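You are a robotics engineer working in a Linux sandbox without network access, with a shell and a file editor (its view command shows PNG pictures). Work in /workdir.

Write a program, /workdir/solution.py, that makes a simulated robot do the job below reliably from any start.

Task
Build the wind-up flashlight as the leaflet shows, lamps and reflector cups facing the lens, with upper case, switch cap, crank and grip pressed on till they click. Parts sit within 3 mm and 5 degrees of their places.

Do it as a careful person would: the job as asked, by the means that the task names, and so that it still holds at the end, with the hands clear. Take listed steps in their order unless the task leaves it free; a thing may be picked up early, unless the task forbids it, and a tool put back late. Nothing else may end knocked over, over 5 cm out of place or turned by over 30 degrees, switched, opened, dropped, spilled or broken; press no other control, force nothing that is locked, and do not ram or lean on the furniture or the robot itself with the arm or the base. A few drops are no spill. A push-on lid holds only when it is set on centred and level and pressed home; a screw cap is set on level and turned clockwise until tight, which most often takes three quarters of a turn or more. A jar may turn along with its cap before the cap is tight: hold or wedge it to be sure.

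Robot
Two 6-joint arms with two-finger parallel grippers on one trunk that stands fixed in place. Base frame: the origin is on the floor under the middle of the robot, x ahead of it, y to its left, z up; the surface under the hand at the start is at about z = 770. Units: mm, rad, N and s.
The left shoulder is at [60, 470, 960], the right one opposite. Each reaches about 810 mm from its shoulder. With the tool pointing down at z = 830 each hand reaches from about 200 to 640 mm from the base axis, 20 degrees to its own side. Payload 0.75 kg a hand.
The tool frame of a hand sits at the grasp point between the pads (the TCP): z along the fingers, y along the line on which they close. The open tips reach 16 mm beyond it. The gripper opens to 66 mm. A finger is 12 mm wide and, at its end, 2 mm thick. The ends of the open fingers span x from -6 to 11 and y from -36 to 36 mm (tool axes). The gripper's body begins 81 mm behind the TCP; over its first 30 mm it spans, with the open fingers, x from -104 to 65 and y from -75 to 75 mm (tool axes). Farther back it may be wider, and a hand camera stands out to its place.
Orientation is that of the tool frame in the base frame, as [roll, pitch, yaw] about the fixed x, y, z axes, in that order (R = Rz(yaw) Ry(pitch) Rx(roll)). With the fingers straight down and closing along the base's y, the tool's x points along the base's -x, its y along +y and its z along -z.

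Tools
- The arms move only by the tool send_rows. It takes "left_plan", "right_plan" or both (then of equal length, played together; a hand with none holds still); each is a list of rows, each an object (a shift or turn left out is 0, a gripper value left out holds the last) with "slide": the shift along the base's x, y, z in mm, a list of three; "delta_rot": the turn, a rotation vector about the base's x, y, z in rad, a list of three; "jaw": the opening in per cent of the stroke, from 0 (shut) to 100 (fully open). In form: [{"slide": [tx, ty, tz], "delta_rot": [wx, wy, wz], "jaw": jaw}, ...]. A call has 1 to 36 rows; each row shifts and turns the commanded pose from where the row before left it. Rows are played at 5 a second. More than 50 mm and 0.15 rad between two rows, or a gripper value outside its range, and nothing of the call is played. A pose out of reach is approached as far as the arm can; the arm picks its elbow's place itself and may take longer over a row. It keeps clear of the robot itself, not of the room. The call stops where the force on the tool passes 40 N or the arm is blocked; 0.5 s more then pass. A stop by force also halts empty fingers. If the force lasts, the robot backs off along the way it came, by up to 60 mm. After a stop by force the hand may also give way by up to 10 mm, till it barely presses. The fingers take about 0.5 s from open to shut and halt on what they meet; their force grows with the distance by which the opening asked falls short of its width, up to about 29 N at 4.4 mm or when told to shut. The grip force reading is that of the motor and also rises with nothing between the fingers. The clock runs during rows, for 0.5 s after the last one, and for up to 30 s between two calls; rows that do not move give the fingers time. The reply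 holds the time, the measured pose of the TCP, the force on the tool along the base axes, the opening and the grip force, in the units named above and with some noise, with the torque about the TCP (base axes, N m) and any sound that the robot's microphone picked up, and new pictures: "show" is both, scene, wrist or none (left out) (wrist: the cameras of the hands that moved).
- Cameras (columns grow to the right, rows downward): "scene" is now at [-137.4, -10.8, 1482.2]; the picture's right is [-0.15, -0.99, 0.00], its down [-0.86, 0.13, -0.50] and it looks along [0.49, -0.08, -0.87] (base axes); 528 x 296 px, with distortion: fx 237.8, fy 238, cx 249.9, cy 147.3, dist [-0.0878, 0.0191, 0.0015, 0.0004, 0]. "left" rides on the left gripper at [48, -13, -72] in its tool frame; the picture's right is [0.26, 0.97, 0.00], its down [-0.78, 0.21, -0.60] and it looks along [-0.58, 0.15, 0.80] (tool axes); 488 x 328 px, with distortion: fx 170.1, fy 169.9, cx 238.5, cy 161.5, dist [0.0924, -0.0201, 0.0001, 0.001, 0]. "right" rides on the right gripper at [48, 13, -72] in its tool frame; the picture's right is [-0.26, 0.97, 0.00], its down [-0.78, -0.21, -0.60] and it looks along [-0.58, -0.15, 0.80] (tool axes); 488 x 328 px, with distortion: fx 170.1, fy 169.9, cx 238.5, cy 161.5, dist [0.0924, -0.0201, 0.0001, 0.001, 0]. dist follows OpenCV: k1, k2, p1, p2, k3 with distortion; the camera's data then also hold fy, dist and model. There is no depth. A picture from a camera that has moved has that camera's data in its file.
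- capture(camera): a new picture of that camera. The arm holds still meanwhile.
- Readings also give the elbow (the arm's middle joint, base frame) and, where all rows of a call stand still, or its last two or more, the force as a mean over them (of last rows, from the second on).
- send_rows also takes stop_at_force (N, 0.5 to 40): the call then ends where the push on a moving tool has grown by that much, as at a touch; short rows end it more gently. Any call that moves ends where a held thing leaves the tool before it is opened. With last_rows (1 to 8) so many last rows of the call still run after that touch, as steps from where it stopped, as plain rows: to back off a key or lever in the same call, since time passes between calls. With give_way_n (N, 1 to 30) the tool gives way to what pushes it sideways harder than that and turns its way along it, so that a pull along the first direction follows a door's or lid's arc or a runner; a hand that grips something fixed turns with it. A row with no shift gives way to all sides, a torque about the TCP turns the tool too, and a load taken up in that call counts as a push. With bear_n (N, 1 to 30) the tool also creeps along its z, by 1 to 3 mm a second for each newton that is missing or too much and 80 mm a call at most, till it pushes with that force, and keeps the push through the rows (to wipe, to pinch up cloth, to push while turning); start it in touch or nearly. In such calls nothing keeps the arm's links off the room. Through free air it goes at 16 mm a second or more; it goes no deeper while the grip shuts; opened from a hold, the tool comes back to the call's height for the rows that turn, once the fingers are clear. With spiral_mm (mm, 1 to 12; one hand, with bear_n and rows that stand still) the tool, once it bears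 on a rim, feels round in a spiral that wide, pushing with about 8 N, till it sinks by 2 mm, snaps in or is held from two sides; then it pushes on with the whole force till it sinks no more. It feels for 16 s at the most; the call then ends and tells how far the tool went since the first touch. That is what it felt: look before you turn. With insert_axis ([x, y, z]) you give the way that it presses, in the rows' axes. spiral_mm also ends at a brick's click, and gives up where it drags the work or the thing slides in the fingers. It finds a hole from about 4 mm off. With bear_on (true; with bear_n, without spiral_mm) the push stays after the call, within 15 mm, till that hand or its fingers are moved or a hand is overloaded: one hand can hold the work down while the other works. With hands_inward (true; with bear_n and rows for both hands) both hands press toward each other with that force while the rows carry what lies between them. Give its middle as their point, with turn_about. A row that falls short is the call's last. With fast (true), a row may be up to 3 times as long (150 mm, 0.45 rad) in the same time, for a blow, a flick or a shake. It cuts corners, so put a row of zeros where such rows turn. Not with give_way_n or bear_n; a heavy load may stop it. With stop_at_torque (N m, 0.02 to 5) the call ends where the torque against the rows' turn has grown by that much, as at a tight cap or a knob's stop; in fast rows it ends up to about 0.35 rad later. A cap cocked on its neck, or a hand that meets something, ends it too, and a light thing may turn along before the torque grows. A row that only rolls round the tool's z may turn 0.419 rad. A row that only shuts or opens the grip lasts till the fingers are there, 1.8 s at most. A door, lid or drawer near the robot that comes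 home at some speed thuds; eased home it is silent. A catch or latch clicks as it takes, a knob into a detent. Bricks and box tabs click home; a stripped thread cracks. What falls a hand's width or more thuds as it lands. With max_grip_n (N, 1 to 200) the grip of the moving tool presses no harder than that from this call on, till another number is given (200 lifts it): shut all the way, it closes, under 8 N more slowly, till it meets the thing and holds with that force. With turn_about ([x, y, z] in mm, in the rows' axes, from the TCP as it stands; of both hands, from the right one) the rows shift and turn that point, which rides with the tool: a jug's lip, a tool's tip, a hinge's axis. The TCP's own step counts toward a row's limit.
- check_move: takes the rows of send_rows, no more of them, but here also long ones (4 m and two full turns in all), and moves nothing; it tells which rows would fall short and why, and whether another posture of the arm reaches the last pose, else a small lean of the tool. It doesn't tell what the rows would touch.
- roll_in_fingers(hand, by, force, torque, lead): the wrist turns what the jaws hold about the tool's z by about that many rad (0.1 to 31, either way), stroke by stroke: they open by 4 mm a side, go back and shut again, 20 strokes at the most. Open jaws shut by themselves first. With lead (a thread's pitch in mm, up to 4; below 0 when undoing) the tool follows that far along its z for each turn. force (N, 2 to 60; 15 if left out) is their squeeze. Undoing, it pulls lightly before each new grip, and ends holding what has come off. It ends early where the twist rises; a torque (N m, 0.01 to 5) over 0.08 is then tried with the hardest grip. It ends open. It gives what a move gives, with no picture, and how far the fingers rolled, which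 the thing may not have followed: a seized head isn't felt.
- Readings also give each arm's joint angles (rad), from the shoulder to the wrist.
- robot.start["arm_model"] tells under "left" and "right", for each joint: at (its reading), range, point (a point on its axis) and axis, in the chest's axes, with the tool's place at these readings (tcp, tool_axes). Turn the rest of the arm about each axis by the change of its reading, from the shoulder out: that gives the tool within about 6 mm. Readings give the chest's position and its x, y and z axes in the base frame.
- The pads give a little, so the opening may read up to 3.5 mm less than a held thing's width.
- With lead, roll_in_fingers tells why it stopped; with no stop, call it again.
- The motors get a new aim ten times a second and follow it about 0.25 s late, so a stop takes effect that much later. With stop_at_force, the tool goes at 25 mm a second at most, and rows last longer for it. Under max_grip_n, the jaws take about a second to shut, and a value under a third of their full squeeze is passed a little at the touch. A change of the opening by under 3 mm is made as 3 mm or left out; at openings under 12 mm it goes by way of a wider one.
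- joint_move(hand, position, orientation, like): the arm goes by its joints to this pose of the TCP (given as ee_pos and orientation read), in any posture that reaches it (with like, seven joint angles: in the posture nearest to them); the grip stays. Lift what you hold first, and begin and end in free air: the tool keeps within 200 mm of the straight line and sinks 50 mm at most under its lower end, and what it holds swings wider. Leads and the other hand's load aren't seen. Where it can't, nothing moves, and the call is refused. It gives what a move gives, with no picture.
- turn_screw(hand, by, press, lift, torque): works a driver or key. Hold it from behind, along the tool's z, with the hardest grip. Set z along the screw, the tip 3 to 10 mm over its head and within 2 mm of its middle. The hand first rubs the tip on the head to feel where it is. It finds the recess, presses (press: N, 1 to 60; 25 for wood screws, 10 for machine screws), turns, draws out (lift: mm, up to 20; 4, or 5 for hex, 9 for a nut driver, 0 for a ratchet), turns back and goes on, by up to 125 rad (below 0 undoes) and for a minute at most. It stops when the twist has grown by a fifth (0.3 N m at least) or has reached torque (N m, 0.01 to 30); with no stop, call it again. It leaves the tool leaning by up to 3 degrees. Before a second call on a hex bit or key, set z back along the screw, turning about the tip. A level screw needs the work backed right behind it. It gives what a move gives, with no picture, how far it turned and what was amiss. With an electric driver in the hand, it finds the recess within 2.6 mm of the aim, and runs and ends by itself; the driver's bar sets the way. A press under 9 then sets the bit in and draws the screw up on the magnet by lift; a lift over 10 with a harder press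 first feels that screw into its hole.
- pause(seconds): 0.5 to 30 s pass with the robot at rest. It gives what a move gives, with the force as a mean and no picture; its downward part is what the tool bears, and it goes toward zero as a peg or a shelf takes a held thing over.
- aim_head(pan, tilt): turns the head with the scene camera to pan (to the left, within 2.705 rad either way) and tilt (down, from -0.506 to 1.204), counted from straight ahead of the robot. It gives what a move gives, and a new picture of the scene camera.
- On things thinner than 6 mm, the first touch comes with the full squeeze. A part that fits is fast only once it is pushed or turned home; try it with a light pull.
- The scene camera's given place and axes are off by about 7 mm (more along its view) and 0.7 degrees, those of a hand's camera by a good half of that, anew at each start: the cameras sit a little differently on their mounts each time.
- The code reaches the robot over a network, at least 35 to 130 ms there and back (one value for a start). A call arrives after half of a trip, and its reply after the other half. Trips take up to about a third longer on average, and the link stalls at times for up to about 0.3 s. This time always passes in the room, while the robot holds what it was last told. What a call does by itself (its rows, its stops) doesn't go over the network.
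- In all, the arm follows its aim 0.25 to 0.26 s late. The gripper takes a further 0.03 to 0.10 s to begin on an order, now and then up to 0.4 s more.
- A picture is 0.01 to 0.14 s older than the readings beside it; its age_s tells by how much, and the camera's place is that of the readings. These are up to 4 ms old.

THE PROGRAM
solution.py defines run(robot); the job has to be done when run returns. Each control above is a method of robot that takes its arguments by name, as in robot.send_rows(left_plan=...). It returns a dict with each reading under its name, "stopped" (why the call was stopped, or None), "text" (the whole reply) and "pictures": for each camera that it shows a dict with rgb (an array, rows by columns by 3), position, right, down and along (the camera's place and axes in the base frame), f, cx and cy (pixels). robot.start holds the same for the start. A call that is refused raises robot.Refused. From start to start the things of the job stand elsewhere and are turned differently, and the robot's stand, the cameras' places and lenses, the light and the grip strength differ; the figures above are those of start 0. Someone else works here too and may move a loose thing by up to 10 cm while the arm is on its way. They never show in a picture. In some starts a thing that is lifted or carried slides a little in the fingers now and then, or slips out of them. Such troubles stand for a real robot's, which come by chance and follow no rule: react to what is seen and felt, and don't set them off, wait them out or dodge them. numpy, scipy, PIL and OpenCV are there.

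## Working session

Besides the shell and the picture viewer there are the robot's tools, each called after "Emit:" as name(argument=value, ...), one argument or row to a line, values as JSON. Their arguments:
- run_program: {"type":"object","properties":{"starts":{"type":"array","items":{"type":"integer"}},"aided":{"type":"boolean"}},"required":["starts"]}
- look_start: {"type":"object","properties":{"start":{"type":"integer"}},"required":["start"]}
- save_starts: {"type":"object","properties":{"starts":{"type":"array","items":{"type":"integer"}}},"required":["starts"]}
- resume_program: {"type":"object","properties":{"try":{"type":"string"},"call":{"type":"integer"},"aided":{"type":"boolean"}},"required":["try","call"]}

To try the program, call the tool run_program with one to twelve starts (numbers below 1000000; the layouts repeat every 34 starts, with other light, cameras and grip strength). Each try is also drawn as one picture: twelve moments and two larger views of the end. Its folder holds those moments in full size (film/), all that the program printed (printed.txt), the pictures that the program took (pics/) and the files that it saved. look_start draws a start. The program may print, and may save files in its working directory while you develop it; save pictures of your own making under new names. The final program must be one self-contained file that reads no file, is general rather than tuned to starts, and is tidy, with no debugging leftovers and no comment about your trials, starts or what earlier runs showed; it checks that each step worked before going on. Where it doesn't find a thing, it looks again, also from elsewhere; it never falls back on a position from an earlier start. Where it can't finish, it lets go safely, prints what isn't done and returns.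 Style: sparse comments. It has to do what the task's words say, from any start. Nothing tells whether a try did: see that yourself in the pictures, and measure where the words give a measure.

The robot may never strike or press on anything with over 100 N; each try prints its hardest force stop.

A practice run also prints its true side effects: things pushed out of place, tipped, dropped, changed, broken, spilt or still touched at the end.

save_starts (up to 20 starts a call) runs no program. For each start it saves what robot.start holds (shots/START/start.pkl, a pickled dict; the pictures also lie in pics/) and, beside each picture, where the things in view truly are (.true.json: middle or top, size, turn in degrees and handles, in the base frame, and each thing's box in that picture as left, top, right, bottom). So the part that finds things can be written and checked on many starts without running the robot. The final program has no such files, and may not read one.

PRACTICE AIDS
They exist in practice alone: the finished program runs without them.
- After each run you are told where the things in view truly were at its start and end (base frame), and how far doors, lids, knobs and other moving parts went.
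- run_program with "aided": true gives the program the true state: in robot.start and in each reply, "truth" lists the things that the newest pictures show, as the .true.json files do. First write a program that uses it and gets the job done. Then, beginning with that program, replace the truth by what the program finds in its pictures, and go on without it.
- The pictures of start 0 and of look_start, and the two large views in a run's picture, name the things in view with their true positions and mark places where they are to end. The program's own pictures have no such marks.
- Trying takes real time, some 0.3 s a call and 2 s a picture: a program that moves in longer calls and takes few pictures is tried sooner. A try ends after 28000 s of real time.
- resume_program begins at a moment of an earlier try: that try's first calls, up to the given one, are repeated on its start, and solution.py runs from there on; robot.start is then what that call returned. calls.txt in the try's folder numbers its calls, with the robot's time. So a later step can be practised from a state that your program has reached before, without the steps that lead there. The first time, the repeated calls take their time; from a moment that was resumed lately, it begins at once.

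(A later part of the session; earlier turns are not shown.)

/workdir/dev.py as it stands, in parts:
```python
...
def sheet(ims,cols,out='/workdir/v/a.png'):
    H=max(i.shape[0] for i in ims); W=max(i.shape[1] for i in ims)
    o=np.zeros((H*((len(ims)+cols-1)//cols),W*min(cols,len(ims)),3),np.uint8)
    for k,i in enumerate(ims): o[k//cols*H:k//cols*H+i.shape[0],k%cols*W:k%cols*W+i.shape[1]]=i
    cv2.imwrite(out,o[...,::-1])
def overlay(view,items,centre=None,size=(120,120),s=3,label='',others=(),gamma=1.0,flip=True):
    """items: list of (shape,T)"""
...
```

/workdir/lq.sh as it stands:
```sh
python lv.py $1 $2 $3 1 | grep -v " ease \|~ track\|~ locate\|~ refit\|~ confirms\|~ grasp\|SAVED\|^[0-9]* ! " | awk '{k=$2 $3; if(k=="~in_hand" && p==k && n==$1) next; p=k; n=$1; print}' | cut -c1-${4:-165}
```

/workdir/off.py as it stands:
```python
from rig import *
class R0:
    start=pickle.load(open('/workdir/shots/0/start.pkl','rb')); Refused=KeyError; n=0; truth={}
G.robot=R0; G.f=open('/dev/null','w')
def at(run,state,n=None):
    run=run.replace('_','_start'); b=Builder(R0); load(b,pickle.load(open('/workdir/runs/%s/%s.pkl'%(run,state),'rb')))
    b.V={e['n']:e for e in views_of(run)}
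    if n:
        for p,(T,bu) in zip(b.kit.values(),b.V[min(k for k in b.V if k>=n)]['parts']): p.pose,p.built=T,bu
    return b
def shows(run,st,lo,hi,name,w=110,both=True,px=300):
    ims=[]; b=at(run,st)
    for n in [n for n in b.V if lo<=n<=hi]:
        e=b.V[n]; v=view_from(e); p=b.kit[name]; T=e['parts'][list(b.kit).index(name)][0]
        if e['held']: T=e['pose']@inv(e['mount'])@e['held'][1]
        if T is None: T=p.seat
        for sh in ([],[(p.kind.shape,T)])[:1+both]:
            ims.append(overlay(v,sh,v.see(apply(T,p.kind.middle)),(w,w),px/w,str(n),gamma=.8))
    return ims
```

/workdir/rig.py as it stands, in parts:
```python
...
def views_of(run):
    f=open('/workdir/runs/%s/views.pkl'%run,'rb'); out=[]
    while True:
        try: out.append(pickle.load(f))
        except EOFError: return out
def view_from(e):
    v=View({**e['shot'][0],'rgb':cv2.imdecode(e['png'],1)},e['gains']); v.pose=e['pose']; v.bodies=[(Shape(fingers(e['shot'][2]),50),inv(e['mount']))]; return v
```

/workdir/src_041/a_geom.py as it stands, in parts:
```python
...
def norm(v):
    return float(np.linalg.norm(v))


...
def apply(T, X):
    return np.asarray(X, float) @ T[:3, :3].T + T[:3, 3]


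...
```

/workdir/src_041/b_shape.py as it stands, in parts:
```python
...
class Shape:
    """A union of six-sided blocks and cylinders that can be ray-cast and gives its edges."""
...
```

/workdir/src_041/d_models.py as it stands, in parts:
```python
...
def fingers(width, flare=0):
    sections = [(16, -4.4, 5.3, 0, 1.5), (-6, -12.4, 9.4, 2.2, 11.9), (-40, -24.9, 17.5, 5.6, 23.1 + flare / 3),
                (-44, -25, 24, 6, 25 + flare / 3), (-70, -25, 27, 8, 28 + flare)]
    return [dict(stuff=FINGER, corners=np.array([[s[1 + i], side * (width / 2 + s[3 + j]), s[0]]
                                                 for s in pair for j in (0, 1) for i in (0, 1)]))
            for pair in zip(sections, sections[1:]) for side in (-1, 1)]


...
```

```bash
cd /workdir; cat src/h_search.py | sed -n 1,250p
```

```text
# ---------------------------------------------------------------- finding things

def bench_in(picture):
    """The bench's pose in the base frame from a picture of the head camera, or None."""
    gains = white_balance(picture)
    if gains is None:
        return None
    view, top = View(picture, gains), TABLE_Z + MAT_THICK
    blue = cv2.morphologyEx((view.like(MAT) > 0.4).astype(np.uint8), cv2.MORPH_OPEN, np.ones((3, 3)))
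    count, labels, stats, _ = cv2.connectedComponentsWithStats(blue)
    if count < 2:
        return None
    large = 1 + np.flatnonzero(stats[1:, 4] > 0.15 * stats[1:, 4].max())
    hull = cv2.convexHull(np.argwhere(np.isin(labels, large))[:, ::-1])
    orange = (view.like(ORANGE) > 0.4) * cv2.fillConvexPoly(np.zeros_like(blue), hull, 1)
    count, _, stats, centres = cv2.connectedComponentsWithStats(orange)
    middle, size, yaw = cv2.minAreaRect(view.on_plane(hull[:, 0], top)[:, :2].astype(np.float32))
    if count < 2 or not 400 < max(size) < 700:
        return None
    case = view.on_plane(centres[1 + stats[1:, 4].argmax()], top + 10)[:2]
    yaw = (yaw + 90 * (size[1] > size[0])) * DEG
    if (case - middle) @ [-np.sin(yaw), np.cos(yaw)] < 0:
        yaw += np.pi
    rough = frame(rot(EZ * yaw), (*case, top))
    T = hunt([view], BENCH, rough, spread([12, 12, 6], [0.7, 0.7, 3]), [(TABLE_TOP, rough)], 8).T
    return frame(rot(EZ * heading(T)), (*T[:2, 3], top))


def mat_edge(xy):
    """The distance from a place to the mat's nearest edge, the way out across that edge, and the point on it."""
    inside = np.array([xy[0] - MAT_X[0], MAT_X[1] - xy[0], xy[1] - MAT_Y[0], MAT_Y[1] - xy[1]])
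    out = (-EX, EX, -EY, EY)[inside.argmin()]
    return abs(inside.min()), out, xy + out * inside.min()


def set_down(kind, R, xy):
    """The pose in which a part, turned by R and with its middle over xy, touches the ground."""
    T = frame(R, np.r_[xy[:2], 0] - R @ kind.middle)
    X = apply(T, kind.shape.points)
    return shift(z=(ground(X) - X[:, 2]).max()) @ T


def headings(kind, up, step):
    yaws = [0] if kind.spins and abs(up[2]) > 0.99 else np.arange(0, 2 * np.pi - 0.01, step)
    return [rot(EZ * yaw) @ align(up, EZ) for yaw in yaws]


def lies_flat(kind, T):
    return np.ptp(ground(apply(T, kind.shape.points))) == 0


def rest_info(kind, T):
    """What is known of a resting part beforehand: one that straddles the mat's edge may lean."""
    flat = lies_flat(kind, T)
    return about(spread([6, 6, 0.8 if flat else 3], [1, 1, 12] if flat else [9, 9, 12]), T[:3, :3] @ kind.middle)


def nearest_views(views, point, count):
    """The views that show a point best, from directions that differ."""
    def seen(v):
        uv = v.see(point + np.array([[0, 0, 0], [12, 0, 0], [-12, 0, 0], [0, 12, 0], [0, -12, 0]]))
        return v.shows(uv).all() and not (cast(v.bodies, v.rays(uv))[0] < norm(point - v.pose[:3, 3]) - 15).any()
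    left, chosen = [v for v in views if seen(v)], []
    while left and len(chosen) < count:
        def cost(v):
            way = v.pose[:3, 3] - point
            return norm(way) * (1 + sum(np.exp(-angle(way, c.pose[:3, 3] - point) / 0.25) for c in chosen))
        chosen.append(min(left, key=cost))
        left.remove(chosen[-1])
    return chosen


def convinces(kind, fit, least):
    return fit.support > least * kind.plain and fit.count > 2.5 * kind.radius


def merit(fit):
    return (fit.support - 0.08) * fit.count ** 0.6


def intrudes(kind, T, others, depth=1.4):
    X = apply(T, kind.shape.points[::len(kind.shape.points) // 40])
    near = [(shape, S) for shape, S in others if shape is BENCH or norm(S[:3, 3] - T[:3, 3]) < 90 + 2 * kind.radius]
    return any(shape.distance(apply(inv(S), X)).min() < -depth for shape, S in near if shape is not TABLE_TOP)


def locate(kind, views, centre, others, radius=0.0, keep=8):
    """The best fit of a part that rests somewhere round centre, tried in all its ways of resting."""
    distance, out, edge = mat_edge(centre)
    tilts = [0] + ([12, 24, 36] if kind.spins else [14]) * int(distance < kind.radius + radius)
    guesses = []
    for up in kind.ups:
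        for R in headings(kind, up, 2 * np.pi / max(24, int(kind.radius * 1.2))):
            for tilt in tilts if kind.spins and up[2] > 0.99 else tilts[:2]:
                tilted = rot(np.cross(EZ, out) * tilt * DEG) @ R
                places = [centre] if len(tilts) == 1 else [edge + out * kind.radius * k for k in ((0.4,) if tilt else (-1, 1))]
                for T in (set_down(kind, tilted, place) for place in places):
                    guesses.append((0, shift(*(centre - apply(T, kind.middle))[:2]) @ T))
    wide = radius + 5 + 0.35 * kind.radius
    for view, reach, count in zip(views, (wide, 4, 3), (6 * keep, 2 * keep, keep)):
        slid = []
        for total, T in guesses:
            outline, middle = Outline(view, kind.shape, T), apply(T, kind.middle)
            if len(outline.uv) < 9:
                slid.append((total, T))
                continue
            pixels = reach * view.f / norm(middle - view.pose[:3, 3])
            for score, d in slide(outline, pixels, max(1.2, pixels / 14), 2 if reach == wide else 1):
                S = set_down(kind, T[:3, :3], view.on_plane(view.see(middle) + d, middle[2])) if reach == wide else T
                slid.append((total + score * outline.border.sum() ** 0.3, S))
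        slid.sort(key=lambda g: -g[0])
        guesses = list(islice((g for g in slid if reach != wide or not intrudes(kind, g[1], others)), count)) or slid[:count]
    fits = [Fit(views, kind.shape, T, rest_info(kind, T), others, (4, 3, 2, 1.5)) for _, T in guesses[:keep]]
    return polish(kind, views, max(fits, key=merit), others)


def about_middle(kind, T, x):
    return nudge(T @ shift(*kind.middle), x) @ shift(*-kind.middle)


def polish(kind, views, best, others, tries=10):
    """Shakes a fit out of a nearby false minimum."""
    random = np.random.default_rng(0)
    for _ in range(tries):
        tilt = 0 if lies_flat(kind, best.T) else 0.1
        T = about_middle(kind, best.T, random.normal(size=6) * [1.5, 1.5, 0, tilt, tilt, 3 / kind.radius])
        T = set_down(kind, T[:3, :3], apply(T, kind.middle))
        best = max(best, Fit(views, kind.shape, T, rest_info(kind, T), others, (3, 2, 1.5, 1.5)), key=merit)
    return best


def conviction(fit):
    """A fit's support, weighed by how well the holes and lamps show where it puts them."""
    if not fit.outlines:
        return 1e-6
    marked = np.concatenate([np.isin([o.inner, o.outer], (HOLE, YELLOW)).any(0) for o in fit.outlines])
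    return fit.support * (fit.hits[marked].mean() / 0.12 if marked.sum() > 20 else 1) + 1e-6


def right_way_round(kind, views, T, others):
    """The better of the fits of a resting part as it seems to lie and turned round, and how many times better it is."""
    fits = [polish(kind, views, Fit(views, kind.shape, S, rest_info(kind, S), others, (3, 2, 1.5)), others, 4)
            for S in (T, T @ kind.half_turn(kind.wrong))]
    worse, better = sorted(fits, key=conviction)
    return better, conviction(better) / conviction(worse)


class Overview:
    """A level just over the ground as many views show it, and how odd each place of it looks that no known body hides."""
    STEP = 2.0
    x, y = np.meshgrid(np.arange(-366, 366, STEP), np.arange(-196, 96, STEP))
    CELLS = np.dstack([x, y, ground(np.dstack([x, y]))])

    def __init__(self, views, bodies, height=0.0):
        on_mat = self.CELLS[..., 2] == 0
        tones, weights = map(np.array, zip(*[self.laid_flat(view, bodies, height) for view in views]))
        seen = np.minimum(weights.sum(0) / 0.1, 1)
        weights /= weights.sum(0) + 1e-6
        order = np.argsort(tones, 0)
        below = np.cumsum(np.take_along_axis(np.broadcast_to(weights[..., None], tones.shape), order, 0), 0) < 0.5
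        self.tones = np.take_along_axis(np.take_along_axis(tones, order, 0), below[:-1].sum(0)[None], 0)[0]
        colour = self.tones[..., 1:].copy()
        mat, table = np.array(LOOKS[MAT][:2]), np.array(LOOKS[TABLE][:2])
        mixed = colour - table - np.clip((colour - table) @ (mat - table) / norm(mat - table) ** 2, 0, 1.1)[..., None] * (mat - table)
        band = 9 + 2 * int(height / 4)
        border = cv2.morphologyEx(on_mat.astype(np.uint8), cv2.MORPH_GRADIENT, np.ones((band, band))) > 0
        for area, plain in (on_mat, mat), (~on_mat, table):
            colour[area] -= plain + self.blur(np.clip(colour - plain, -0.06, 0.06), 25, (area & ~border) * seen)[area]
        colour[border] = mixed[border]
        tint = (self.blur(colour, 2, seen) ** 2).sum(-1) / np.where(on_mat | border, 0.12, 0.07) ** 2
        light = tones[..., 0]
        detail = sum(w * np.minimum(np.abs(v - self.blur(v, 4, w > 0)) / 0.25, 1) for v, w in zip(light, weights))
        detail = self.blur(detail, 3, ~border * (self.y > TABLE_EDGE + 7) * seen)
        self.odd = np.clip(tint / (1 + tint) + 2 * np.maximum(detail - 0.15, 0), 0, 1) * seen * (self.y > TABLE_EDGE + 1)

    def blur(self, image, mm, weight):
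        weight = np.float32(weight).reshape(weight.shape + (1,) * (image.ndim - 2))
        total, count = (cv2.GaussianBlur(np.float32(a), (0, 0), mm / self.STEP) for a in (image * weight, weight))
        return total / (count.reshape(weight.shape) + 1e-5)

    def laid_flat(self, view, bodies, height):
        free, to_cam = view.inside.astype(np.uint8), inv(view.pose)
        for shape, T in view.bodies + [(shape, to_cam @ T) for shape, T in bodies + [(BENCH, I4)]]:
            for piece in shape.pieces:
                P = apply(T, corners_of(piece))
                if piece['stuff'] != MAT and P[:, 2].min() > 1:
                    cv2.fillConvexPoly(free, cv2.convexHull(np.clip(view.pixel(P), -5000, 5000).astype(np.int32)), 0)
        X = self.CELLS + height * EZ
        P = apply(to_cam, X)
        uv, far = view.pixel(P).astype(np.float32), np.linalg.norm(P, axis=-1)
        weight = (200 / np.maximum(far, 150)) ** 4 * (view.pose[2, 3] - X[..., 2]) / far * (P[..., 2] > 20)
        weight *= np.where(ground(view.on_plane(uv, 0)) == self.CELLS[..., 2], 1, 0.02 + (height > 0))
        weight *= cv2.remap(cv2.erode(free, np.ones((7, 7))), uv, None, cv2.INTER_NEAREST)
        return cv2.remap(view.tones, uv, None, cv2.INTER_LINEAR), weight.astype(np.float32)

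    def blobs(self):
        """Masks of the odd places, with how odd they are at least."""
        blobs, taken = [], np.zeros(self.odd.shape, bool)
        for level in 0.8, 0.55:
            solid = (self.odd > level).astype(np.uint8)
            solid -= cv2.morphologyEx(solid, cv2.MORPH_OPEN, np.ones((1, 65))) * (self.CELLS[..., 2] < 0)
            thick = cv2.morphologyEx(solid, cv2.MORPH_OPEN, cv2.getStructuringElement(cv2.MORPH_ELLIPSE, (5, 5)))
            solid = cv2.morphologyEx(thick, cv2.MORPH_CLOSE, np.ones((7, 7)))
            count, labels = cv2.connectedComponents(solid)
            blobs += [(labels == k, level) for k in range(1, count) if taken[labels == k].mean() < 0.6]
            taken |= solid > 0
        return blobs

    def spots(self, kind):
        """Odd places, each with a cost for how little its size and colour suit a kind."""
        colour, (small, middle, large) = likeness(self.tones, kind.colour), np.sort(kind.size)
        for mask, level in self.blobs():
            whole, own = self.CELLS[mask], self.CELLS[mask & (colour > 0.3)]
            for cells in [whole] + [own] * (8 < len(own) < 0.6 * len(whole)):
                centre, size, _ = cv2.minAreaRect(np.float32(cells[:, :2]))
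                area = len(cells) * self.STEP ** 2
                cost = (np.log((max(size) + self.STEP) / (large + 5)) / 0.35) ** 2
                cost += (np.log(area / np.clip(area, 0.8 * small * large, 1.5 * middle * large + 200)) / 0.5) ** 2
                cost += 10 * (0.8 - level) + 3 * (centre[1] < MAT_Y[0]) + 5 * (centre[1] > 82) + 1.5 * (cells is own)
                yield cost - 2 * np.log(0.03 + colour[mask].sum() / len(cells)), np.r_[centre, whole[:, 2].max() + small / 2]


def candidates(kind, views, bodies):
    """The places where the views may show a part of this kind, the likeliest first."""
    heights = [0] + [30] * (kind.colour in (MIRROR, GLASS))
    spots = []
    for cost, spot in sorted((s for h in heights for s in Overview(views, bodies, h).spots(kind)), key=lambda s: s[0]):
        if cost < 16 and all(norm(spot - other) > 10 for other in spots):
            spots.append(spot)
    return spots


def find(kind, views, bodies):
    """The best fit of a kind among its likeliest places, or None."""
    best, worth = None, 0.9 * kind.plain
    for rank, spot in enumerate(candidates(kind, views, bodies)[:4]):
        nearest = nearest_views(views, spot, 3)
        if nearest and worth < 1.4 * kind.plain:
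            fit = locate(kind, nearest, spot, [(BENCH, I4), (TABLE_TOP, I4)] + bodies, 12)
            if convinces(kind, fit, worth / 0.9 ** rank / kind.plain) and not intrudes(kind, fit.T, bodies):
                best, worth = fit, fit.support * 0.9 ** rank
    return best
```

```bash
cd /workdir; grep -n "==== BUILD upper" runs/041_start120/log.txt | cut -c1-80; sh lq.sh 041_120 640 720; grep -h "locate upper\|< inspect.*upper" runs/041_start1*/log.txt | grep -v "^ *[0-9]*  *<" | awk '{print $6}' | cut -d/ -f1 | tr '\n' ' '
```

```text
1469: 648 ==== BUILD upper case robot time 1413 real 1591 cpu 180 MB 376
641 < track True dynamo@-52.3,-0.2,15.1 t1 TRUE -52.0,0.0,16.0 t0 mis 0.5,-0.4,0.8
641 < track True small gear@-32.0,0.6,26.7 t0 TRUE -32.0,1.0,26.0 t0 mis 0.4,0.6,0.3
641 < track True middle gear@-7.7,0.1,28.8 t0 TRUE -8.0,0.0,29.0 t0 mis 0.4,-0.1,0.3
648 < track True first cell@33.9,15.3,13.7 t1 TRUE 34.0,16.0,14.0 t0 mis 0.1,-0.4,0.6
648 < track True second cell@34.0,-15.2,13.4 t1 TRUE 34.0,-15.0,14.0 t0 mis 0.2,-0.7,0.8
648 < track True drive gear@18.0,0.1,39.5 t1 TRUE 17.0,1.0,39.0 t0 mis 0.2,0.3,0.6
648 < track True lamp board@50.2,-0.5,19.7 t0 TRUE 50.0,0.0,19.0 t0 mis 0.4,0.6,0.4
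648 < track True reflector@59.9,0.9,19.8 t0 TRUE 60.0,1.0,19.0 t0 mis 1.2,0.7,0.1
648 < track True lens@71.1,-0.3,19.7 t0 TRUE 71.0,0.0,19.0 t0 mis 0.3,0.6,0.4
648 ==== BUILD upper case robot time 1413 real 1591 cpu 180 MB 376
656 ~ inspect upper case sup 0.02/0.18 n1197 at -165.0,-125.6,16.1 t1.7  TRUE -153.0,-67.0,11.0 t177
656 < inspect False upper case@-165.2,-129.4,16.4 t0 TRUE -153.0,-67.0,11.0 t177
662 < inspect False upper case@None TRUE -153.0,-67.0,11.0 t177
662 > survey
699 > take_stock .
699 < take_stock -
706 ~ inspect upper case sup 0.27/0.18 n1336 at -153.8,-67.9,10.4 t177.6  TRUE -153.0,-67.0,11.0 t177
706 ~ right_way_round upper case sup 0.27/0.18 n1332 at -153.9,-67.9,10.4 t178 margin 1.40
706 < inspect True upper case@-153.9,-67.9,10.4 t178 TRUE -153.0,-67.0,11.0 t177
706 > make_room upper case@-153.9,-67.9,10.4 t178
706 PRINT upper case: the upper case cannot be grasped
712 ~ inspect upper case sup 0.24/0.18 n1391 at -153.4,-67.2,9.8 t176.2  TRUE -153.0,-67.0,11.0 t177
712 ~ right_way_round upper case sup 0.27/0.18 n1385 at -153.4,-67.9,10.4 t178 margin 1.33
712 < inspect True upper case@-153.4,-67.9,10.4 t178 TRUE -153.0,-67.0,11.0 t177
712 > make_room upper case@-153.4,-67.9,10.4 t178
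712 PRINT upper case: the upper case cannot be grasped
718 ~ inspect upper case sup 0.24/0.18 n1389 at -153.5,-67.3,10.0 t176.4  TRUE -153.0,-67.0,11.0 t177
718 ~ right_way_round upper case sup 0.26/0.18 n1372 at -153.6,-67.9,10.5 t178 margin 1.32
718 < inspect True upper case@-153.6,-67.9,10.5 t178 TRUE -153.0,-67.0,11.0 t177
718 > make_room upper case@-153.6,-67.9,10.5 t178
718 PRINT upper case: the upper case cannot be grasped
sup sup sup sup sup sup sup sup sup sup sup sup sup sup sup sup sup sup sup sup sup sup sup sup sup sup sup sup sup sup sup sup sup sup sup sup sup sup sup sup sup sup sup sup sup sup 
```

```bash
cd /workdir; grep -n "upper case" runs/041_start120/log.txt | head -40 | cut -c1-170; python - <<'E'
from off import *
V=views_of('041_start120'); last=None
for e in V:
    t=e['truth'].get('upper case')
    if t:
        s=(t[0]['centre'],t[0].get('tilt'),t[0].get('yaw'))
        if last is None or norm(np.subtract(s[0],last[0]))>2: print(e['n'],s); last=s
E
```

```text
90:  40    ~ locate upper case sup 0.53/0.18 n912 at 0.3,-110.3,13.4 t0 
91:  40    ~ find upper case sup 0.53/0.18 n912 at 0.3,-110.3,13.4 t0 
129:        upper case@0.3,-110.3,13.4 t0   was -0.0,-110.0,13.0
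154:  47  > seek upper case@0.3,-110.3,13.4 t0
155:  47   > inspect upper case@0.3,-110.3,13.4 t0 0.3,-110.3,13.4
166:  53      ~ locate upper case sup 0.46/0.18 n1112 at 0.2,-110.3,13.6 t0 
167:  53      ~ inspect upper case sup 0.46/0.18 n1120 d -0.1,0.0,0.3,0.1,0.3,0.1 at 0.2,-110.3,13.6 t0.3 
168:  53      ~ right_way_round upper case sup 0.46/0.18 n1114 at 0.2,-110.3,13.6 t0 margin 7.64
169:  53   < inspect True upper case@0.2,-110.3,13.6 t0 TRUE -0.0,-110.0,13.0 t0 y-90.0
170:  53  < seek - upper case@0.2,-110.3,13.6 t0 TRUE -0.0,-110.0,13.0 t0 y-90.0
171:  53  > move upper case@0.2,-110.3,13.6 t0 .
172:  53   > grasp left upper case@0.2,-110.3,13.6 t0 T(-2.9,0.0,23.7 l15) . 0.00
177:  56      ~ grasp upper case sup 0.51/0.18 n300 d -0.2,0.1,-0.0,0.0,0.1,0.0 at -0.0,-110.2,13.6 t0.3 
181:  58      ~ grasp upper case sup 0.54/0.18 n317 d 0.0,-0.0,0.0,0.0,-0.0,0.0 at 0.0,-110.2,13.6 t0.3 
204:  74        ~ in_hand upper case sup 0.48/0.18 n310 d -0.5,0.0,-0.4,-0.0,-3.8,0.1 at -168.2,-131.4,33.2 t3.7 
205:  74        ~ in_hand upper case sup 0.48/0.18 n311 d -0.3,0.0,-0.7,0.1,-4.0,0.1 at -167.9,-131.3,32.9 t3.8 
211:  76        ~ in_hand upper case sup 0.47/0.18 n310 d -0.1,0.1,-0.0,0.0,-0.2,0.1 at -165.4,-129.6,23.1 t0.3 
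212:  76        ~ in_hand upper case sup 0.48/0.18 n309 d 0.0,0.1,-0.1,0.1,-0.2,0.1 at -165.4,-129.6,23.0 t0.3 
307: 130     ~ take_stock upper case sup 0.40/0.18 n828 d 0.1,0.4,-1.3,-2.9,0.1,0.1 at -165.1,-129.0,15.1 t2.7 
336:        upper case@-165.2,-129.4,16.4 t0   was -0.0,-110.0,13.0
965: 433     ~ take_stock upper case sup 0.42/0.18 n1072 d -0.1,1.0,-1.2,-3.6,0.2,0.1 at -165.3,-128.5,15.2 t3.4 
984:        upper case@-165.2,-129.4,16.4 t0   was -0.0,-110.0,13.0
1469: 648 ==== BUILD upper case robot time 1413 real 1591 cpu 180 MB 376
1470: 648 > seek upper case@-165.2,-129.4,16.4 t0
1471: 648  > inspect upper case@-165.2,-129.4,16.4 t0 -165.2,-129.4,16.4
1483: 656     ~ locate upper case sup 0.13/0.18 n1038 at -163.9,-66.0,15.5 t3 
1484: 656     ~ inspect upper case sup 0.02/0.18 n1197 d 0.2,3.8,-0.3,1.4,-0.2,-0.0 at -165.0,-125.6,16.1 t1.7  TRUE -153.0,-67.0,11.0 t177 y-99.0
1485: 656  < inspect False upper case@-165.2,-129.4,16.4 t0 TRUE -153.0,-67.0,11.0 t177 y-99.0
1486: 656    ~ locate upper case sup 0.22/0.18 n616 at -167.6,-65.4,15.1 t2 
1487: 656    ~ find upper case sup 0.22/0.18 n616 at -167.6,-65.4,15.1 t2 
1488: 656  > inspect upper case@None -167.6,-65.4,15.1
1499: 662     ~ locate upper case sup 0.14/0.18 n1443 at -154.6,-67.4,11.6 t177 
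1500: 662  < inspect False upper case@None TRUE -153.0,-67.0,11.0 t177 y-99.0
1562: 699     ~ locate upper case sup 0.25/0.18 n1354 at -153.1,-68.0,10.5 t178 
1563: 699     ~ find upper case sup 0.25/0.18 n1354 at -153.1,-68.0,10.5 t178 
1574:        upper case@-153.1,-68.0,10.5 t178   was -0.0,-110.0,13.0
1578: 699  > inspect upper case@-153.1,-68.0,10.5 t178 -153.1,-68.0,10.5 1.00
1590: 706     ~ locate upper case sup 0.28/0.18 n1301 at -153.8,-67.9,10.4 t178 
1591: 706     ~ inspect upper case sup 0.27/0.18 n1336 d -0.7,0.1,-0.1,0.1,-0.0,0.0 at -153.8,-67.9,10.4 t177.6  TRUE -153.0,-67.0,11.0 t177 y-99.0
1592: 706     ~ right_way_round upper case sup 0.27/0.18 n1332 at -153.9,-67.9,10.4 t178 margin 1.40
21 ([360.0, -30.0, 792.0], 0, -90.0)
74 ([339.0, 138.0, 811.0], 4, -90.0)
76 ([341.0, 135.0, 801.0], 0, -90.0)
88 ([341.0, 135.0, 793.0], 3, -90.0)
461 ([402.0, 123.0, 790.0], 177, -99.0)
```

```bash
cd /workdir; python lv.py 041_120 385 470 2 | grep -v "take_stock\|place_view\|~ locate\|~ find" | cut -c1-200 | grep -v " shot " | head -70; python - <<'E'
from off import *
V=views_of('041_start120')
print([(e['n'],e['truth']['upper case'][0]['centre']) for e in V if 400<e['n']<470 and 'upper case' in e['truth']])
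E
```

```text
385 l lower -7.2,0.6,29.4|3,-5,3 w9.6
385 < lower -0.05 F3
385 < descend True
386 l grip -7.0,0.7,29.4|5,-4,2 w14.7
387 l rise -8.1,-0.3,31.2|-3,5,-1 -6.1,1.1,38.2|-4,5,1 -6.3,2.0,44.3|-2,2,-1 -7.8,0.2,44.6|-1,2,-2 w14.6
390 > seek middle gear@-7.9,-0.2,28.9 t0
391 l travel -16.5,-14.2,60.8|7,-9,-2 w65.9
393 l travel 29.7,-28.5,48.3|-0,1,1 w65.9
395 l travel -9.2,18.8,63.8|6,-6,-3 w65.9
396 ~ refit_host lower case sup 0.31/0.15 n1631 at 0.1,-0.2,16.7 t0.1
396 ~ track middle gear sup 0.37/0.15 n357 at -7.7,-0.1,29.0 t0.2  TRUE -7.0,0.0,29.0 t0
396 ~ track middle gear sup 0.37/0.15 n360 at -7.6,-0.1,28.9 t0.1  TRUE -7.0,0.0,29.0 t0
396 < track True middle gear@-7.7,-0.1,29.0 t0 TRUE -7.0,0.0,29.0 t0 mis 0.3,0.1,0.2
396 ==== DONE middle gear@-7.7,-0.1,29.0 t0 TRUE -7.0,0.0,29.0 t0 mis 0.3,0.1,0.2
396 SAVED s5 396
396 ==== BUILD drive gear robot time 879 real 1037 cpu 133 MB 376
396 > seek drive gear@None
396 > survey
397 l travel 37.5,-80.6,81.3|0,-1,2 w65.9
399 l travel -77.5,26.4,91.3|-1,1,2 w65.9
401 l travel -82.0,-42.6,101.9|6,-5,-2 w65.9
403 l travel -153.0,-220.9,55.2|1,-1,3 w65.9
405 l travel -175.5,-114.3,102.3|-4,5,0 w65.9
407 l travel -317.5,-47.2,103.4|5,-5,-1 w65.9
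409 l travel -251.9,-58.0,81.8|0,-1,2 w65.9
411 l travel -247.3,50.6,84.1|-1,1,2 w65.9
413 l travel -193.6,-14.9,72.0|-0,-0,2 w65.9
415 l travel -456.7,-165.1,206.4|5,-1,0 w65.9
416 r travel 70.8,-79.9,67.5|1,1,2 w65.8
418 r travel 126.7,3.2,90.5|7,5,-1 w65.8
420 r travel 30.2,-84.9,65.2|0,1,2 w65.8
422 r travel 36.8,-83.3,94.2|-2,-4,0 w65.8
424 r travel 197.7,-178.6,80.8|-0,1,2 w65.8
426 r travel 273.4,-104.0,79.4|1,1,2 w65.8
428 r travel 304.4,-25.1,96.5|-1,-1,2 w65.8
430 r travel 258.7,-0.2,89.0|-2,-1,1 w65.8
432 r travel 136.5,1.4,91.8|-3,-1,1 w65.8
434 r travel 401.9,-143.7,208.1|4,0,-0 w65.8
435 l travel -131.5,-168.8,49.9|-3,3,1 w65.9
437 l travel -109.4,-210.3,26.2|1,-1,2 w65.9
440 l travel -121.2,-152.1,55.2|-0,0,-1 w65.9
441 ~ inspect drive gear sup 0.21/0.15 n253 at -123.7,-163.7,12.6 t0.6  TRUE -123.0,-163.0,13.0 t0
441 < inspect True drive gear@-123.5,-163.3,12.7 t3 TRUE -123.0,-163.0,13.0 t0
441 > move drive gear@-123.5,-163.3,12.7 t3 -
441 > grasp right drive gear@-123.5,-163.3,12.7 t3 T(8.9,0.0,33.0 l45) 9.00 0.00
442 l travel -457.8,-165.7,203.7|5,-2,1 w65.9
443 r travel -124.0,-163.4,50.0|-1,-7,2 w15.4
444 ~ grasp drive gear sup 0.15/0.15 n148 at -123.6,-163.7,12.6 t3.0  TRUE -123.0,-163.0,13.0 t0
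445 r line -124.1,-161.0,32.7|-0,-0,2 w15.4
446 ~ grasp drive gear sup 0.15/0.15 n150 at -123.6,-163.8,12.6 t2.9  TRUE -123.0,-163.0,13.0 t0
447 r settle -122.8,-161.3,28.2|0,-3,3 -125.3,-160.8,28.6|-2,-9,1 -125.1,-161.0,28.3|1,6,-0 -123.4,-161.3,28.0|-2,-4,-1 w15.4
451 r lower -123.4,-161.8,25.0|0,7,-1 -122.2,-161.8,21.5|0,-1,1 w15.4
452 < lower 0.41 F1
453 r settle -123.6,-160.7,21.9|1,-0,2 -123.5,-160.7,21.7|0,-3,2 -123.5,-161.6,21.5|0,-1,2 w15.4
456 r grip -123.6,-161.4,21.4|-0,2,3 w8.6
457 r rise -124.3,-161.5,23.5|-2,-9,1 -124.3,-161.2,29.0|-1,-6,-1 -125.1,-161.7,34.4|-1,-3,-2 w8.6
459 > insert right T(18.2,-0.2,26.4 l0)
460 r travel 20.5,1.6,76.1|6,3,-1 w8.6
461 ~ in_hand drive gear sup 0.17/0.15 n147 at 22.6,3.0,67.6 t1.1  TRUE 23.0,3.0,68.0 t3
461 ~ in_hand drive gear sup 0.31/0.15 n148 at 24.0,3.4,68.2 t2.8  TRUE 23.0,3.0,68.0 t3
461 ~ refit_host lower case sup 0.36/0.15 n267 at 0.1,-0.1,16.6 t0.0
462 r line 15.5,-2.4,64.8|-5,-3,1 w8.6
463 ~ in_hand drive gear sup 0.25/0.15 n149 at 18.7,-1.6,56.5 t0.8  TRUE 18.0,-2.0,56.0 t1
463 ~ in_hand drive gear sup 0.26/0.15 n149 at 18.2,-1.8,56.1 t1.3  TRUE 18.0,-2.0,56.0 t1
463 ~ refit_host lower case sup 0.34/0.15 n355 at 0.2,-0.1,16.6 t0.0
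463 > descend right 17.2,-0.4,29.3 18.3,-0.1,26.4 0.00
464 r settle 17.4,0.2,56.8|-0,0,1 16.5,-0.8,56.1|-1,-0,0 15.3,-0.9,56.3|2,0,2 w8.6
467 r lower 15.8,-0.7,53.2|-0,-0,2 15.7,-0.5,50.8|0,0,2 15.6,-0.2,49.3|1,-1,2 15.4,-0.1,47.7|-0,-2,3 w8.6
470 < lower 0.24 F3
470 < descend True
[(414, [341.0, 135.0, 793.0]), (414, [341.0, 135.0, 793.0]), (414, [341.0, 135.0, 793.0]), (414, [341.0, 135.0, 793.0]), (414, [341.0, 135.0, 793.0]), (414, [341.0, 135.0, 793.0]), (414, [341.0, 135.0, 793.0]), (414, [341.0, 135.0, 793.0]), (414, [341.0, 135.0, 793.0]), (433, [341.0, 135.0, 793.0]), (433, [341.0, 135.0, 793.0]), (433, [341.0, 135.0, 793.0]), (433, [341.0, 135.0, 793.0]), (433, [341.0, 135.0, 793.0]), (433, [341.0, 135.0, 793.0]), (433, [341.0, 135.0, 793.0]), (433, [341.0, 135.0, 793.0]), (433, [341.0, 135.0, 793.0]), (436, [341.0, 135.0, 793.0]), (438, [341.0, 135.0, 793.0]), (441, [341.0, 135.0, 793.0]), (444, [341.0, 135.0, 793.0]), (446, [341.0, 135.0, 793.0]), (461, [402.0, 123.0, 790.0]), (463, [402.0, 123.0, 790.0])]
```

```bash
cd /workdir; sed -n 88,153p runs/041_start120/log.txt | cut -c1-150 | grep -v "~ locate\|place_view"; sh lq.sh 041_120 77 185 | grep -v "^ *$" | head -50
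```

```text
  40    ~ take_stock lamp board sup 0.26/0.15 n269 d -0.1,0.4,0.2,-0.1,0.0,0.2 at 135.0,0.4,15.7 t0.1 
  40    ~ take_stock lens sup 0.59/0.33 n204 d 0.2,0.1,0.3,-0.3,-0.6,0.3 at 195.2,0.1,15.8 t0.7 
  40    ~ find upper case sup 0.53/0.18 n912 at 0.3,-110.3,13.4 t0 
  40    ~ find drive gear none 
  40    ~ find middle gear sup 0.31/0.15 n334 at -133.3,-69.3,7.2 t0 
  40    ~ find first cell sup 0.29/0.15 n129 at -235.2,33.1,10.5 t0 
  40    ~ find first cell sup 0.31/0.15 n99 at -192.9,-78.4,10.5 t0 
  40    ~ find switch cap sup 0.51/0.15 n105 at -2.7,-159.3,4.5 t0 
  40    ~ find small gear sup 0.52/0.26 n266 at -193.9,26.9,9.5 t0 
  40    ~ find crank sup 0.52/0.24 n382 at 261.6,-127.5,7.6 t74 
  40    ~ find grip sup 0.33/0.18 n159 at 143.8,-156.3,7.7 t90 
  40    ~ find dynamo sup 0.25/0.21 n101 at 65.0,-94.5,11.9 t90 
  40    ~ find reflector sup 0.52/0.32 n521 at 183.1,-64.9,15.5 t0 
  40 < take_stock - 
        dynamo@65.0,-94.5,11.9 t90   was -61.0,65.0,3.0
        first cell@-235.2,33.1,10.5 t0   was -193.0,-78.0,10.0
        second cell@-192.9,-78.4,10.5 t0   was -235.0,33.0,10.0
        small gear@-193.9,26.9,9.5 t0   was -194.0,27.0,9.0
        middle gear@-133.3,-69.3,7.2 t0   was -133.0,-69.0,7.0
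        drive gear@None   was -123.0,-163.0,13.0
        lamp board@135.1,0.0,15.5 t0   was 135.0,0.0,15.0
        reflector@183.1,-64.9,15.5 t0   was 183.0,-65.0,15.0
        lens@195.0,0.0,15.5 t0   was 195.0,0.0,15.0
        upper case@0.3,-110.3,13.4 t0   was -0.0,-110.0,13.0
        switch cap@-2.7,-159.3,4.5 t0   was -3.0,-159.0,4.0
        crank@261.6,-127.5,7.6 t74   was 261.0,-128.0,7.0
        grip@143.8,-156.3,7.7 t90   was 143.0,-156.0,7.0
  40 SAVED s0 40
  40 ==== BUILD dynamo robot time 109 real 305 cpu 55 MB 350
  40 > seek dynamo@65.0,-94.5,11.9 t90
  40  > inspect dynamo@65.0,-94.5,11.9 t90 65.0,-94.5,11.9
  40   > close_views 65.0,-94.5,11.9
  41      . r travel 9 pad 80.3,-94.9,45.1 w65.9 F0,1,3  
  42      . r shot 1 pad 80.0,-95.5,44.3 w65.9 F0,-0,1  
  43      . r travel 30 pad 70.5,-88.2,42.7 w65.9 F-2,-2,2  
  44      . r shot 1 pad 70.5,-88.2,42.6 w65.9 F-1,-3,0  
  46      . r travel 41 pad 65.2,-96.4,44.7 w65.9 F2,2,-2  
  47      . r shot 1 pad 65.2,-96.4,44.8 w65.9 F3,3,-2  
  47     ~ inspect dynamo sup 0.19/0.21 n117 d 0.3,-1.0,-0.2,-0.1,-0.0,-0.5 at 65.4,-95.5,11.8 t90.0  TRUE -61.0,65.0,3.0 t0 y-156.0
  47  < inspect True dynamo@63.6,-91.5,11.7 t90 TRUE -61.0,65.0,3.0 t0 y-156.0
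  47 < seek - dynamo@63.6,-91.5,11.7 t90 TRUE -61.0,65.0,3.0 t0 y-156.0
  47 > move dynamo@63.6,-91.5,11.7 t90 -
  47 < move False 
  47 > make_room dynamo@63.6,-91.5,11.7 t90
77 l lower -165.3,-129.9,15.9 z 15.9|1 13.4|2 11.7|3 11.5|6 > -164.7,-129.5 w54.7
82 l grip -164.0,-130.4,11.4 z 11.4|1 > -164.0,-130.4 w62.7
92 ~ inspect dynamo sup 0.01/0.21 n304 at 63.6,-91.6,11.7 t89.9  TRUE -61.0,65.0,3.0 t0
92 < inspect False dynamo@63.6,-91.5,11.7 t90 TRUE -61.0,65.0,3.0 t0
92 > survey
111 LOOSEN 7
130 > take_stock .
130 < take_stock -
136 ~ inspect dynamo sup 0.23/0.21 n268 at -61.0,65.2,2.7 t0.4  TRUE -61.0,65.0,3.0 t0
136 < inspect True dynamo@-61.0,65.2,2.7 t0 TRUE -61.0,65.0,3.0 t0
136 > grasp left dynamo@-61.0,65.2,2.7 t0 T(-6.1,0.0,32.5 l30) 8.60 0.00
145 l lower -58.1,67.5,18.4 z 18.4|1 15.7|-1 13.8|0 11.2|1 10.6|1 10.0|1 > -59.6,67.0 w15.0
153 l grip -60.5,66.3,8.3 z 8.3|1 > -60.5,66.3 w5.4
158 ~ in_hand dynamo sup 0.13/0.21 n96 at -52.6,-1.1,41.0 t0.4  TRUE -52.0,-1.0,42.0 t1
160 ~ in_hand dynamo sup 0.12/0.21 n93 at -52.0,0.5,30.8 t0.4  TRUE -51.0,1.0,32.0 t0
160 > descend left 11.4,0.0,30.7 -52.2,-0.0,3.5 0.00
167 l lower -51.1,-0.0,27.4 z 27.4|-0 25.1|2 22.5|2 21.5|2 > -51.7,-0.2 w5.4
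170 < descend True
171 l grip -51.7,-0.2,21.3 z 21.3|4 > -51.7,-0.2 w11.5
181 < track True dynamo@-52.4,-0.5,15.9 t0 TRUE -52.0,-1.0,16.0 t0 mis 0.3,0.2,0.4
181 ==== DONE dynamo@-52.4,-0.5,15.9 t0 TRUE -52.0,-1.0,16.0 t0 mis 0.3,0.2,0.4
181 ==== BUILD first cell robot time 472 real 656 cpu 101 MB 376
```

```bash
cd /workdir; grep -n "==== BUILD switch" runs/041_start113/log.txt runs/041_start119/log.txt | cut -c1-90; sh lq.sh 041_113 740 800 | grep -v "< track" | head -40
```

```text
runs/041_start113/log.txt:1603: 757 ==== BUILD switch cap robot time 1489 real 1995 cpu 17
runs/041_start119/log.txt:1538: 715 ==== BUILD switch cap robot time 1426 real 1678 cpu 19
740 r push 18.4,0.9,29.7 z 29.7|11 29.3|18 28.7|15 28.6|10 28.6|5 > 18.3,1.2 w54.9 heard: snap
744 < push True
746 r grip 16.4,-0.1,29.1 z 29.1|2 > 16.4,-0.1 w58.9
757 ==== DONE upper case@-1.9,0.3,33.7 t0 TRUE 1.0,0.0,33.0 t0 mis 1.1,0.5,0.2
757 ==== BUILD switch cap robot time 1489 real 1995 cpu 175 MB 341
764 ~ inspect switch cap sup 0.02/0.15 n144 at 158.6,-77.5,4.4 t0.1  TRUE 221.0,-118.0,4.0 t0
764 < inspect False switch cap@158.5,-77.4,4.4 t0 TRUE 221.0,-118.0,4.0 t0
771 ~ right_way_round switch cap sup 0.49/0.15 n145 at 220.3,-117.2,4.1 t0 margin 6.71
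771 < inspect True switch cap@220.3,-117.2,4.1 t0 TRUE 221.0,-118.0,4.0 t0
771 > grasp right switch cap@220.3,-117.1,4.1 t0 T(1.3,0.0,20.4 l8) . 0.00
779 r lower 219.8,-117.7,8.7 z 8.7|1 8.0|10 > 219.5,-117.2 w20.4
780 PRINT switch cap: the fingers are blocked
794 ~ inspect switch cap sup 0.47/0.15 n112 at 220.2,-117.1,3.8 t0.3  TRUE 221.0,-118.0,4.0 t0
794 ~ right_way_round switch cap sup 0.50/0.15 n147 at 220.3,-117.1,4.2 t0 margin 7.15
794 < inspect True switch cap@220.3,-117.1,4.2 t0 TRUE 221.0,-118.0,4.0 t0
794 > grasp right switch cap@220.3,-117.1,4.2 t0 T(-1.3,0.0,20.4 l8) . 0.00
```

```bash
cd /workdir; python lv.py 041_113 771 860 2 | grep -v " shot \|~ \|inspect\|seek" | cut -c1-210 | head -50; grep "> grasp" runs/041_start113/log.txt | tail -16 | cut -c1-100
```

```text
771 > move switch cap@220.3,-117.2,4.1 t0 -
771 > grasp right switch cap@220.3,-117.1,4.1 t0 T(1.3,0.0,20.4 l8) . 0.00
772 r travel 220.6,-116.6,34.4|0,0,2 w20.3
774 r line 219.3,-116.3,17.8|0,1,3 w20.3
776 r settle 220.4,-117.5,11.1|1,0,2 220.3,-117.2,9.4|-4,-3,1 220.0,-116.9,10.2|-2,-2,-0 w20.3
779 r lower 219.8,-117.7,8.7|-2,-3,1 219.5,-117.2,8.0|-6,-4,10 w20.4
780 < lower 3.81 F10
780 ! grasp Trouble('the fingers are blocked')
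780 ! move Trouble('the fingers are blocked')
780 PRINT switch cap: the fingers are blocked
781 r ease 219.5,-117.1,8.0|-5,-1,4 w20.4
782 r rise 219.7,-116.1,10.2|-1,-1,-2 218.3,-115.6,16.9|-0,0,-4 218.9,-116.6,17.8|5,3,-3 219.3,-117.3,22.5|3,2,-4 220.2,-117.7,26.9|4,3,-3 219.8,-117.7,32.2|-0,-0,-4 w20.3
788 r travel 239.5,-136.6,31.8|0,1,2 w65.9
790 r travel 233.2,-93.8,31.5|1,0,2 w65.9
793 r travel 202.0,-134.9,31.7|1,-0,2 w65.9
794 > move switch cap@220.3,-117.1,4.2 t0 -
794 > grasp right switch cap@220.3,-117.1,4.2 t0 T(-1.3,0.0,20.4 l8) . 0.00
795 r travel 219.5,-118.2,36.9|-0,0,3 w20.3
797 r line 218.9,-116.0,18.1|2,0,1 w20.3
799 r settle 219.6,-114.9,10.9|-0,1,1 219.7,-116.9,10.6|2,1,-2 w20.3
801 r lower 220.7,-119.7,8.0|1,1,6 220.7,-119.4,7.9|-3,-2,17 w20.4
802 < lower 3.67 F17
802 ! grasp Trouble('the fingers are blocked')
802 ! move Trouble('the fingers are blocked')
802 PRINT switch cap: the fingers are blocked
803 r ease 220.7,-119.5,7.9|-0,0,9 220.7,-119.6,8.0|0,1,3 w20.4
805 r rise 223.0,-122.7,8.1|-1,-0,-3 220.1,-118.8,14.5|0,1,-3 219.8,-118.6,17.6|-0,-0,-4 221.3,-120.6,22.3|3,3,-2 221.8,-121.1,28.5|2,2,-3 220.4,-118.9,32.7|-0,0,-4 w20.3
811 r travel 239.7,-136.7,31.3|1,-0,2 w65.9
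813 r travel 234.7,-92.5,33.3|0,1,2 w65.9
816 r travel 199.5,-138.6,31.9|-1,-0,3 w65.9
817 > move switch cap@220.0,-117.6,4.2 t0 -
817 > grasp right switch cap@220.1,-117.5,4.2 t0 T(-2.1,0.0,20.3 l8) . 0.00
818 r travel 220.2,-117.1,36.6|2,-0,2 w20.2
820 r line 220.5,-118.1,16.7|0,0,1 w20.2
822 r settle 220.3,-118.3,10.9|1,-0,2 w20.2
823 r lower 220.4,-118.3,9.0|-0,-0,5 220.3,-118.2,8.9|-1,-2,10 w20.0
824 < lower 4.63 F10
824 ! grasp Trouble('the fingers are blocked')
824 ! move Trouble('the fingers are blocked')
824 PRINT switch cap: the fingers are blocked
825 r ease 220.3,-118.2,8.9|1,-0,9 220.4,-118.3,8.9|2,0,4 w20.2
827 r rise 219.1,-117.0,11.8|-3,-3,1 221.5,-118.5,12.5|3,4,-3 220.6,-118.5,18.5|-0,0,-2 220.2,-118.3,22.5|0,0,-4 220.3,-118.3,29.0|1,1,-4 220.5,-118.6,31.9|1,1,-3 w20.2
833 r travel 238.4,-136.5,34.3|0,0,2 w65.9
835 r travel 233.7,-94.1,31.7|-2,-1,1 w65.9
838 r travel 199.1,-135.1,35.1|2,0,2 w65.9
839 > move switch cap@220.1,-117.5,4.3 t0 -
839 > grasp right switch cap@220.1,-117.5,4.3 t0 T(2.1,0.0,20.3 l8) . 0.00
840 r travel 220.0,-118.9,33.8|0,0,3 w20.2
842 r line 220.8,-118.0,17.7|1,0,2 w20.2
844 r settle 220.4,-117.8,10.6|0,-0,2 w20.2
 771  > grasp right switch cap@220.3,-117.1,4.1 t0 T(1.3,0.0,20.4 l8) . 0.00
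 794  > grasp right switch cap@220.3,-117.1,4.2 t0 T(-1.3,0.0,20.4 l8) . 0.00
 817  > grasp right switch cap@220.1,-117.5,4.2 t0 T(-2.1,0.0,20.3 l8) . 0.00
 839  > grasp right switch cap@220.1,-117.5,4.3 t0 T(2.1,0.0,20.3 l8) . 0.00
 862  > grasp right switch cap@220.0,-117.5,4.2 t0 T(-2.9,0.0,20.2 l15) . 0.00
 886  > grasp right switch cap@219.8,-117.6,4.5 t0 T(2.9,0.0,20.2 l15) . 0.00
 909  > grasp right switch cap@219.7,-117.7,4.6 t0 T(-3.8,0.0,19.9 l15) . 0.00
 932  > grasp right switch cap@220.1,-117.6,4.2 t0 T(3.8,0.0,19.9 l15) . 0.00
 954  > grasp right switch cap@219.9,-117.5,4.2 t0 T(5.4,0.0,19.3 l23) . 0.00
 975  > grasp right switch cap@220.0,-117.6,4.2 t0 T(-5.4,0.0,19.3 l23) . 0.00
 996  > grasp right switch cap@220.0,-117.7,4.2 t0 T(0.4,0.0,20.5 l0) . 0.00
1021  > grasp right switch cap@219.9,-117.5,4.3 t0 T(-0.4,0.0,20.5 l0) . 0.00
1047  > grasp right switch cap@220.0,-117.6,4.3 t0 T(0.4,0.0,18.5 l0) . 0.00
1069  > grasp right switch cap@219.9,-117.5,4.2 t0 T(-0.4,0.0,18.5 l0) . 0.00
1093  > grasp right switch cap@219.9,-117.6,4.4 t0 T(-4.6,0.0,19.7 l23) . 0.00
1121  > grasp right switch cap@220.0,-117.6,4.3 t0 T(4.6,0.0,19.7 l23) . 0.00
```

```bash
cd /workdir; cat > t60.py <<'E'
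from off import *
b=at('041_113','s10'); ims=[]
for n in (773,775,796,798):
    e=b.V[n]; v=view_from(e); T=e['parts'][list(b.kit).index('switch cap')][0]
    F=(Shape(fingers(e['shot'][2]),1.5),e['pose']@inv(e['mount']))
    ims.append(overlay(v,[(CAP.shape,T),F],v.see(apply(T,CAP.middle)),(150,120),3,str(n),gamma=.8))
    print(n,e['score'],gap(e['pose'],e['tool']@e['mount'])*U, e['truth'].get('switch cap'))
for n in (773,775):
    v=view_from(b.V[n]); ims.append(overlay(v,[(BENCH,I4)],None or v.c,(488,328),0.92,str(n),gamma=.8))
sheet(ims,3)
print(b.arms[1].mount[:3,3], b.arms[0].mount[:3,3])
E
python t60.py; grep "find_fingers" runs/041_start113/log.txt
```

```text
773 0.46241226089774606 [ 0.01  0.01  0.   -0.    0.    0.  ] [{'name': 'switch cap', 'centre': [352.0, -251.0, 783.0], 'size': [14.0, 14.0, 9.0], 'yaw': -91.0, 'tilt': 0, 'foot_top_z': [779.0, 788.0]}]
775 0.46615753964113926 [ 0.01  0.02  0.01 -0.   -0.    0.  ] [{'name': 'switch cap', 'centre': [352.0, -251.0, 783.0], 'size': [14.0, 14.0, 9.0], 'yaw': -91.0, 'tilt': 0, 'foot_top_z': [779.0, 788.0]}]
796 0.4513658842447838 [ 0.    0.   -0.01  0.    0.    0.  ] [{'name': 'switch cap', 'centre': [352.0, -251.0, 783.0], 'size': [14.0, 14.0, 9.0], 'yaw': -91.0, 'tilt': 0, 'foot_top_z': [779.0, 788.0]}]
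798 0.44345105461568607 [ 0.02  0.02 -0.01 -0.    0.    0.  ] [{'name': 'switch cap', 'centre': [352.0, -251.0, 783.0], 'size': [14.0, 14.0, 9.0], 'yaw': -91.0, 'tilt': 0, 'foot_top_z': [779.0, 788.0]}]
[ 46.15  16.03 -73.82] [ 42.24  -7.06 -67.35]
  21  > find_fingers .
  21     ~ find_fingers score 0.55 3.1,-6.3,-4.0,0.1,0.2,0.5
  21  < find_fingers 0.55 
  40  > find_fingers .
  40     ~ find_fingers score 0.40 -3.1,-3.7,4.9,0.2,0.0,-0.5
  40  < find_fingers 0.40 
```

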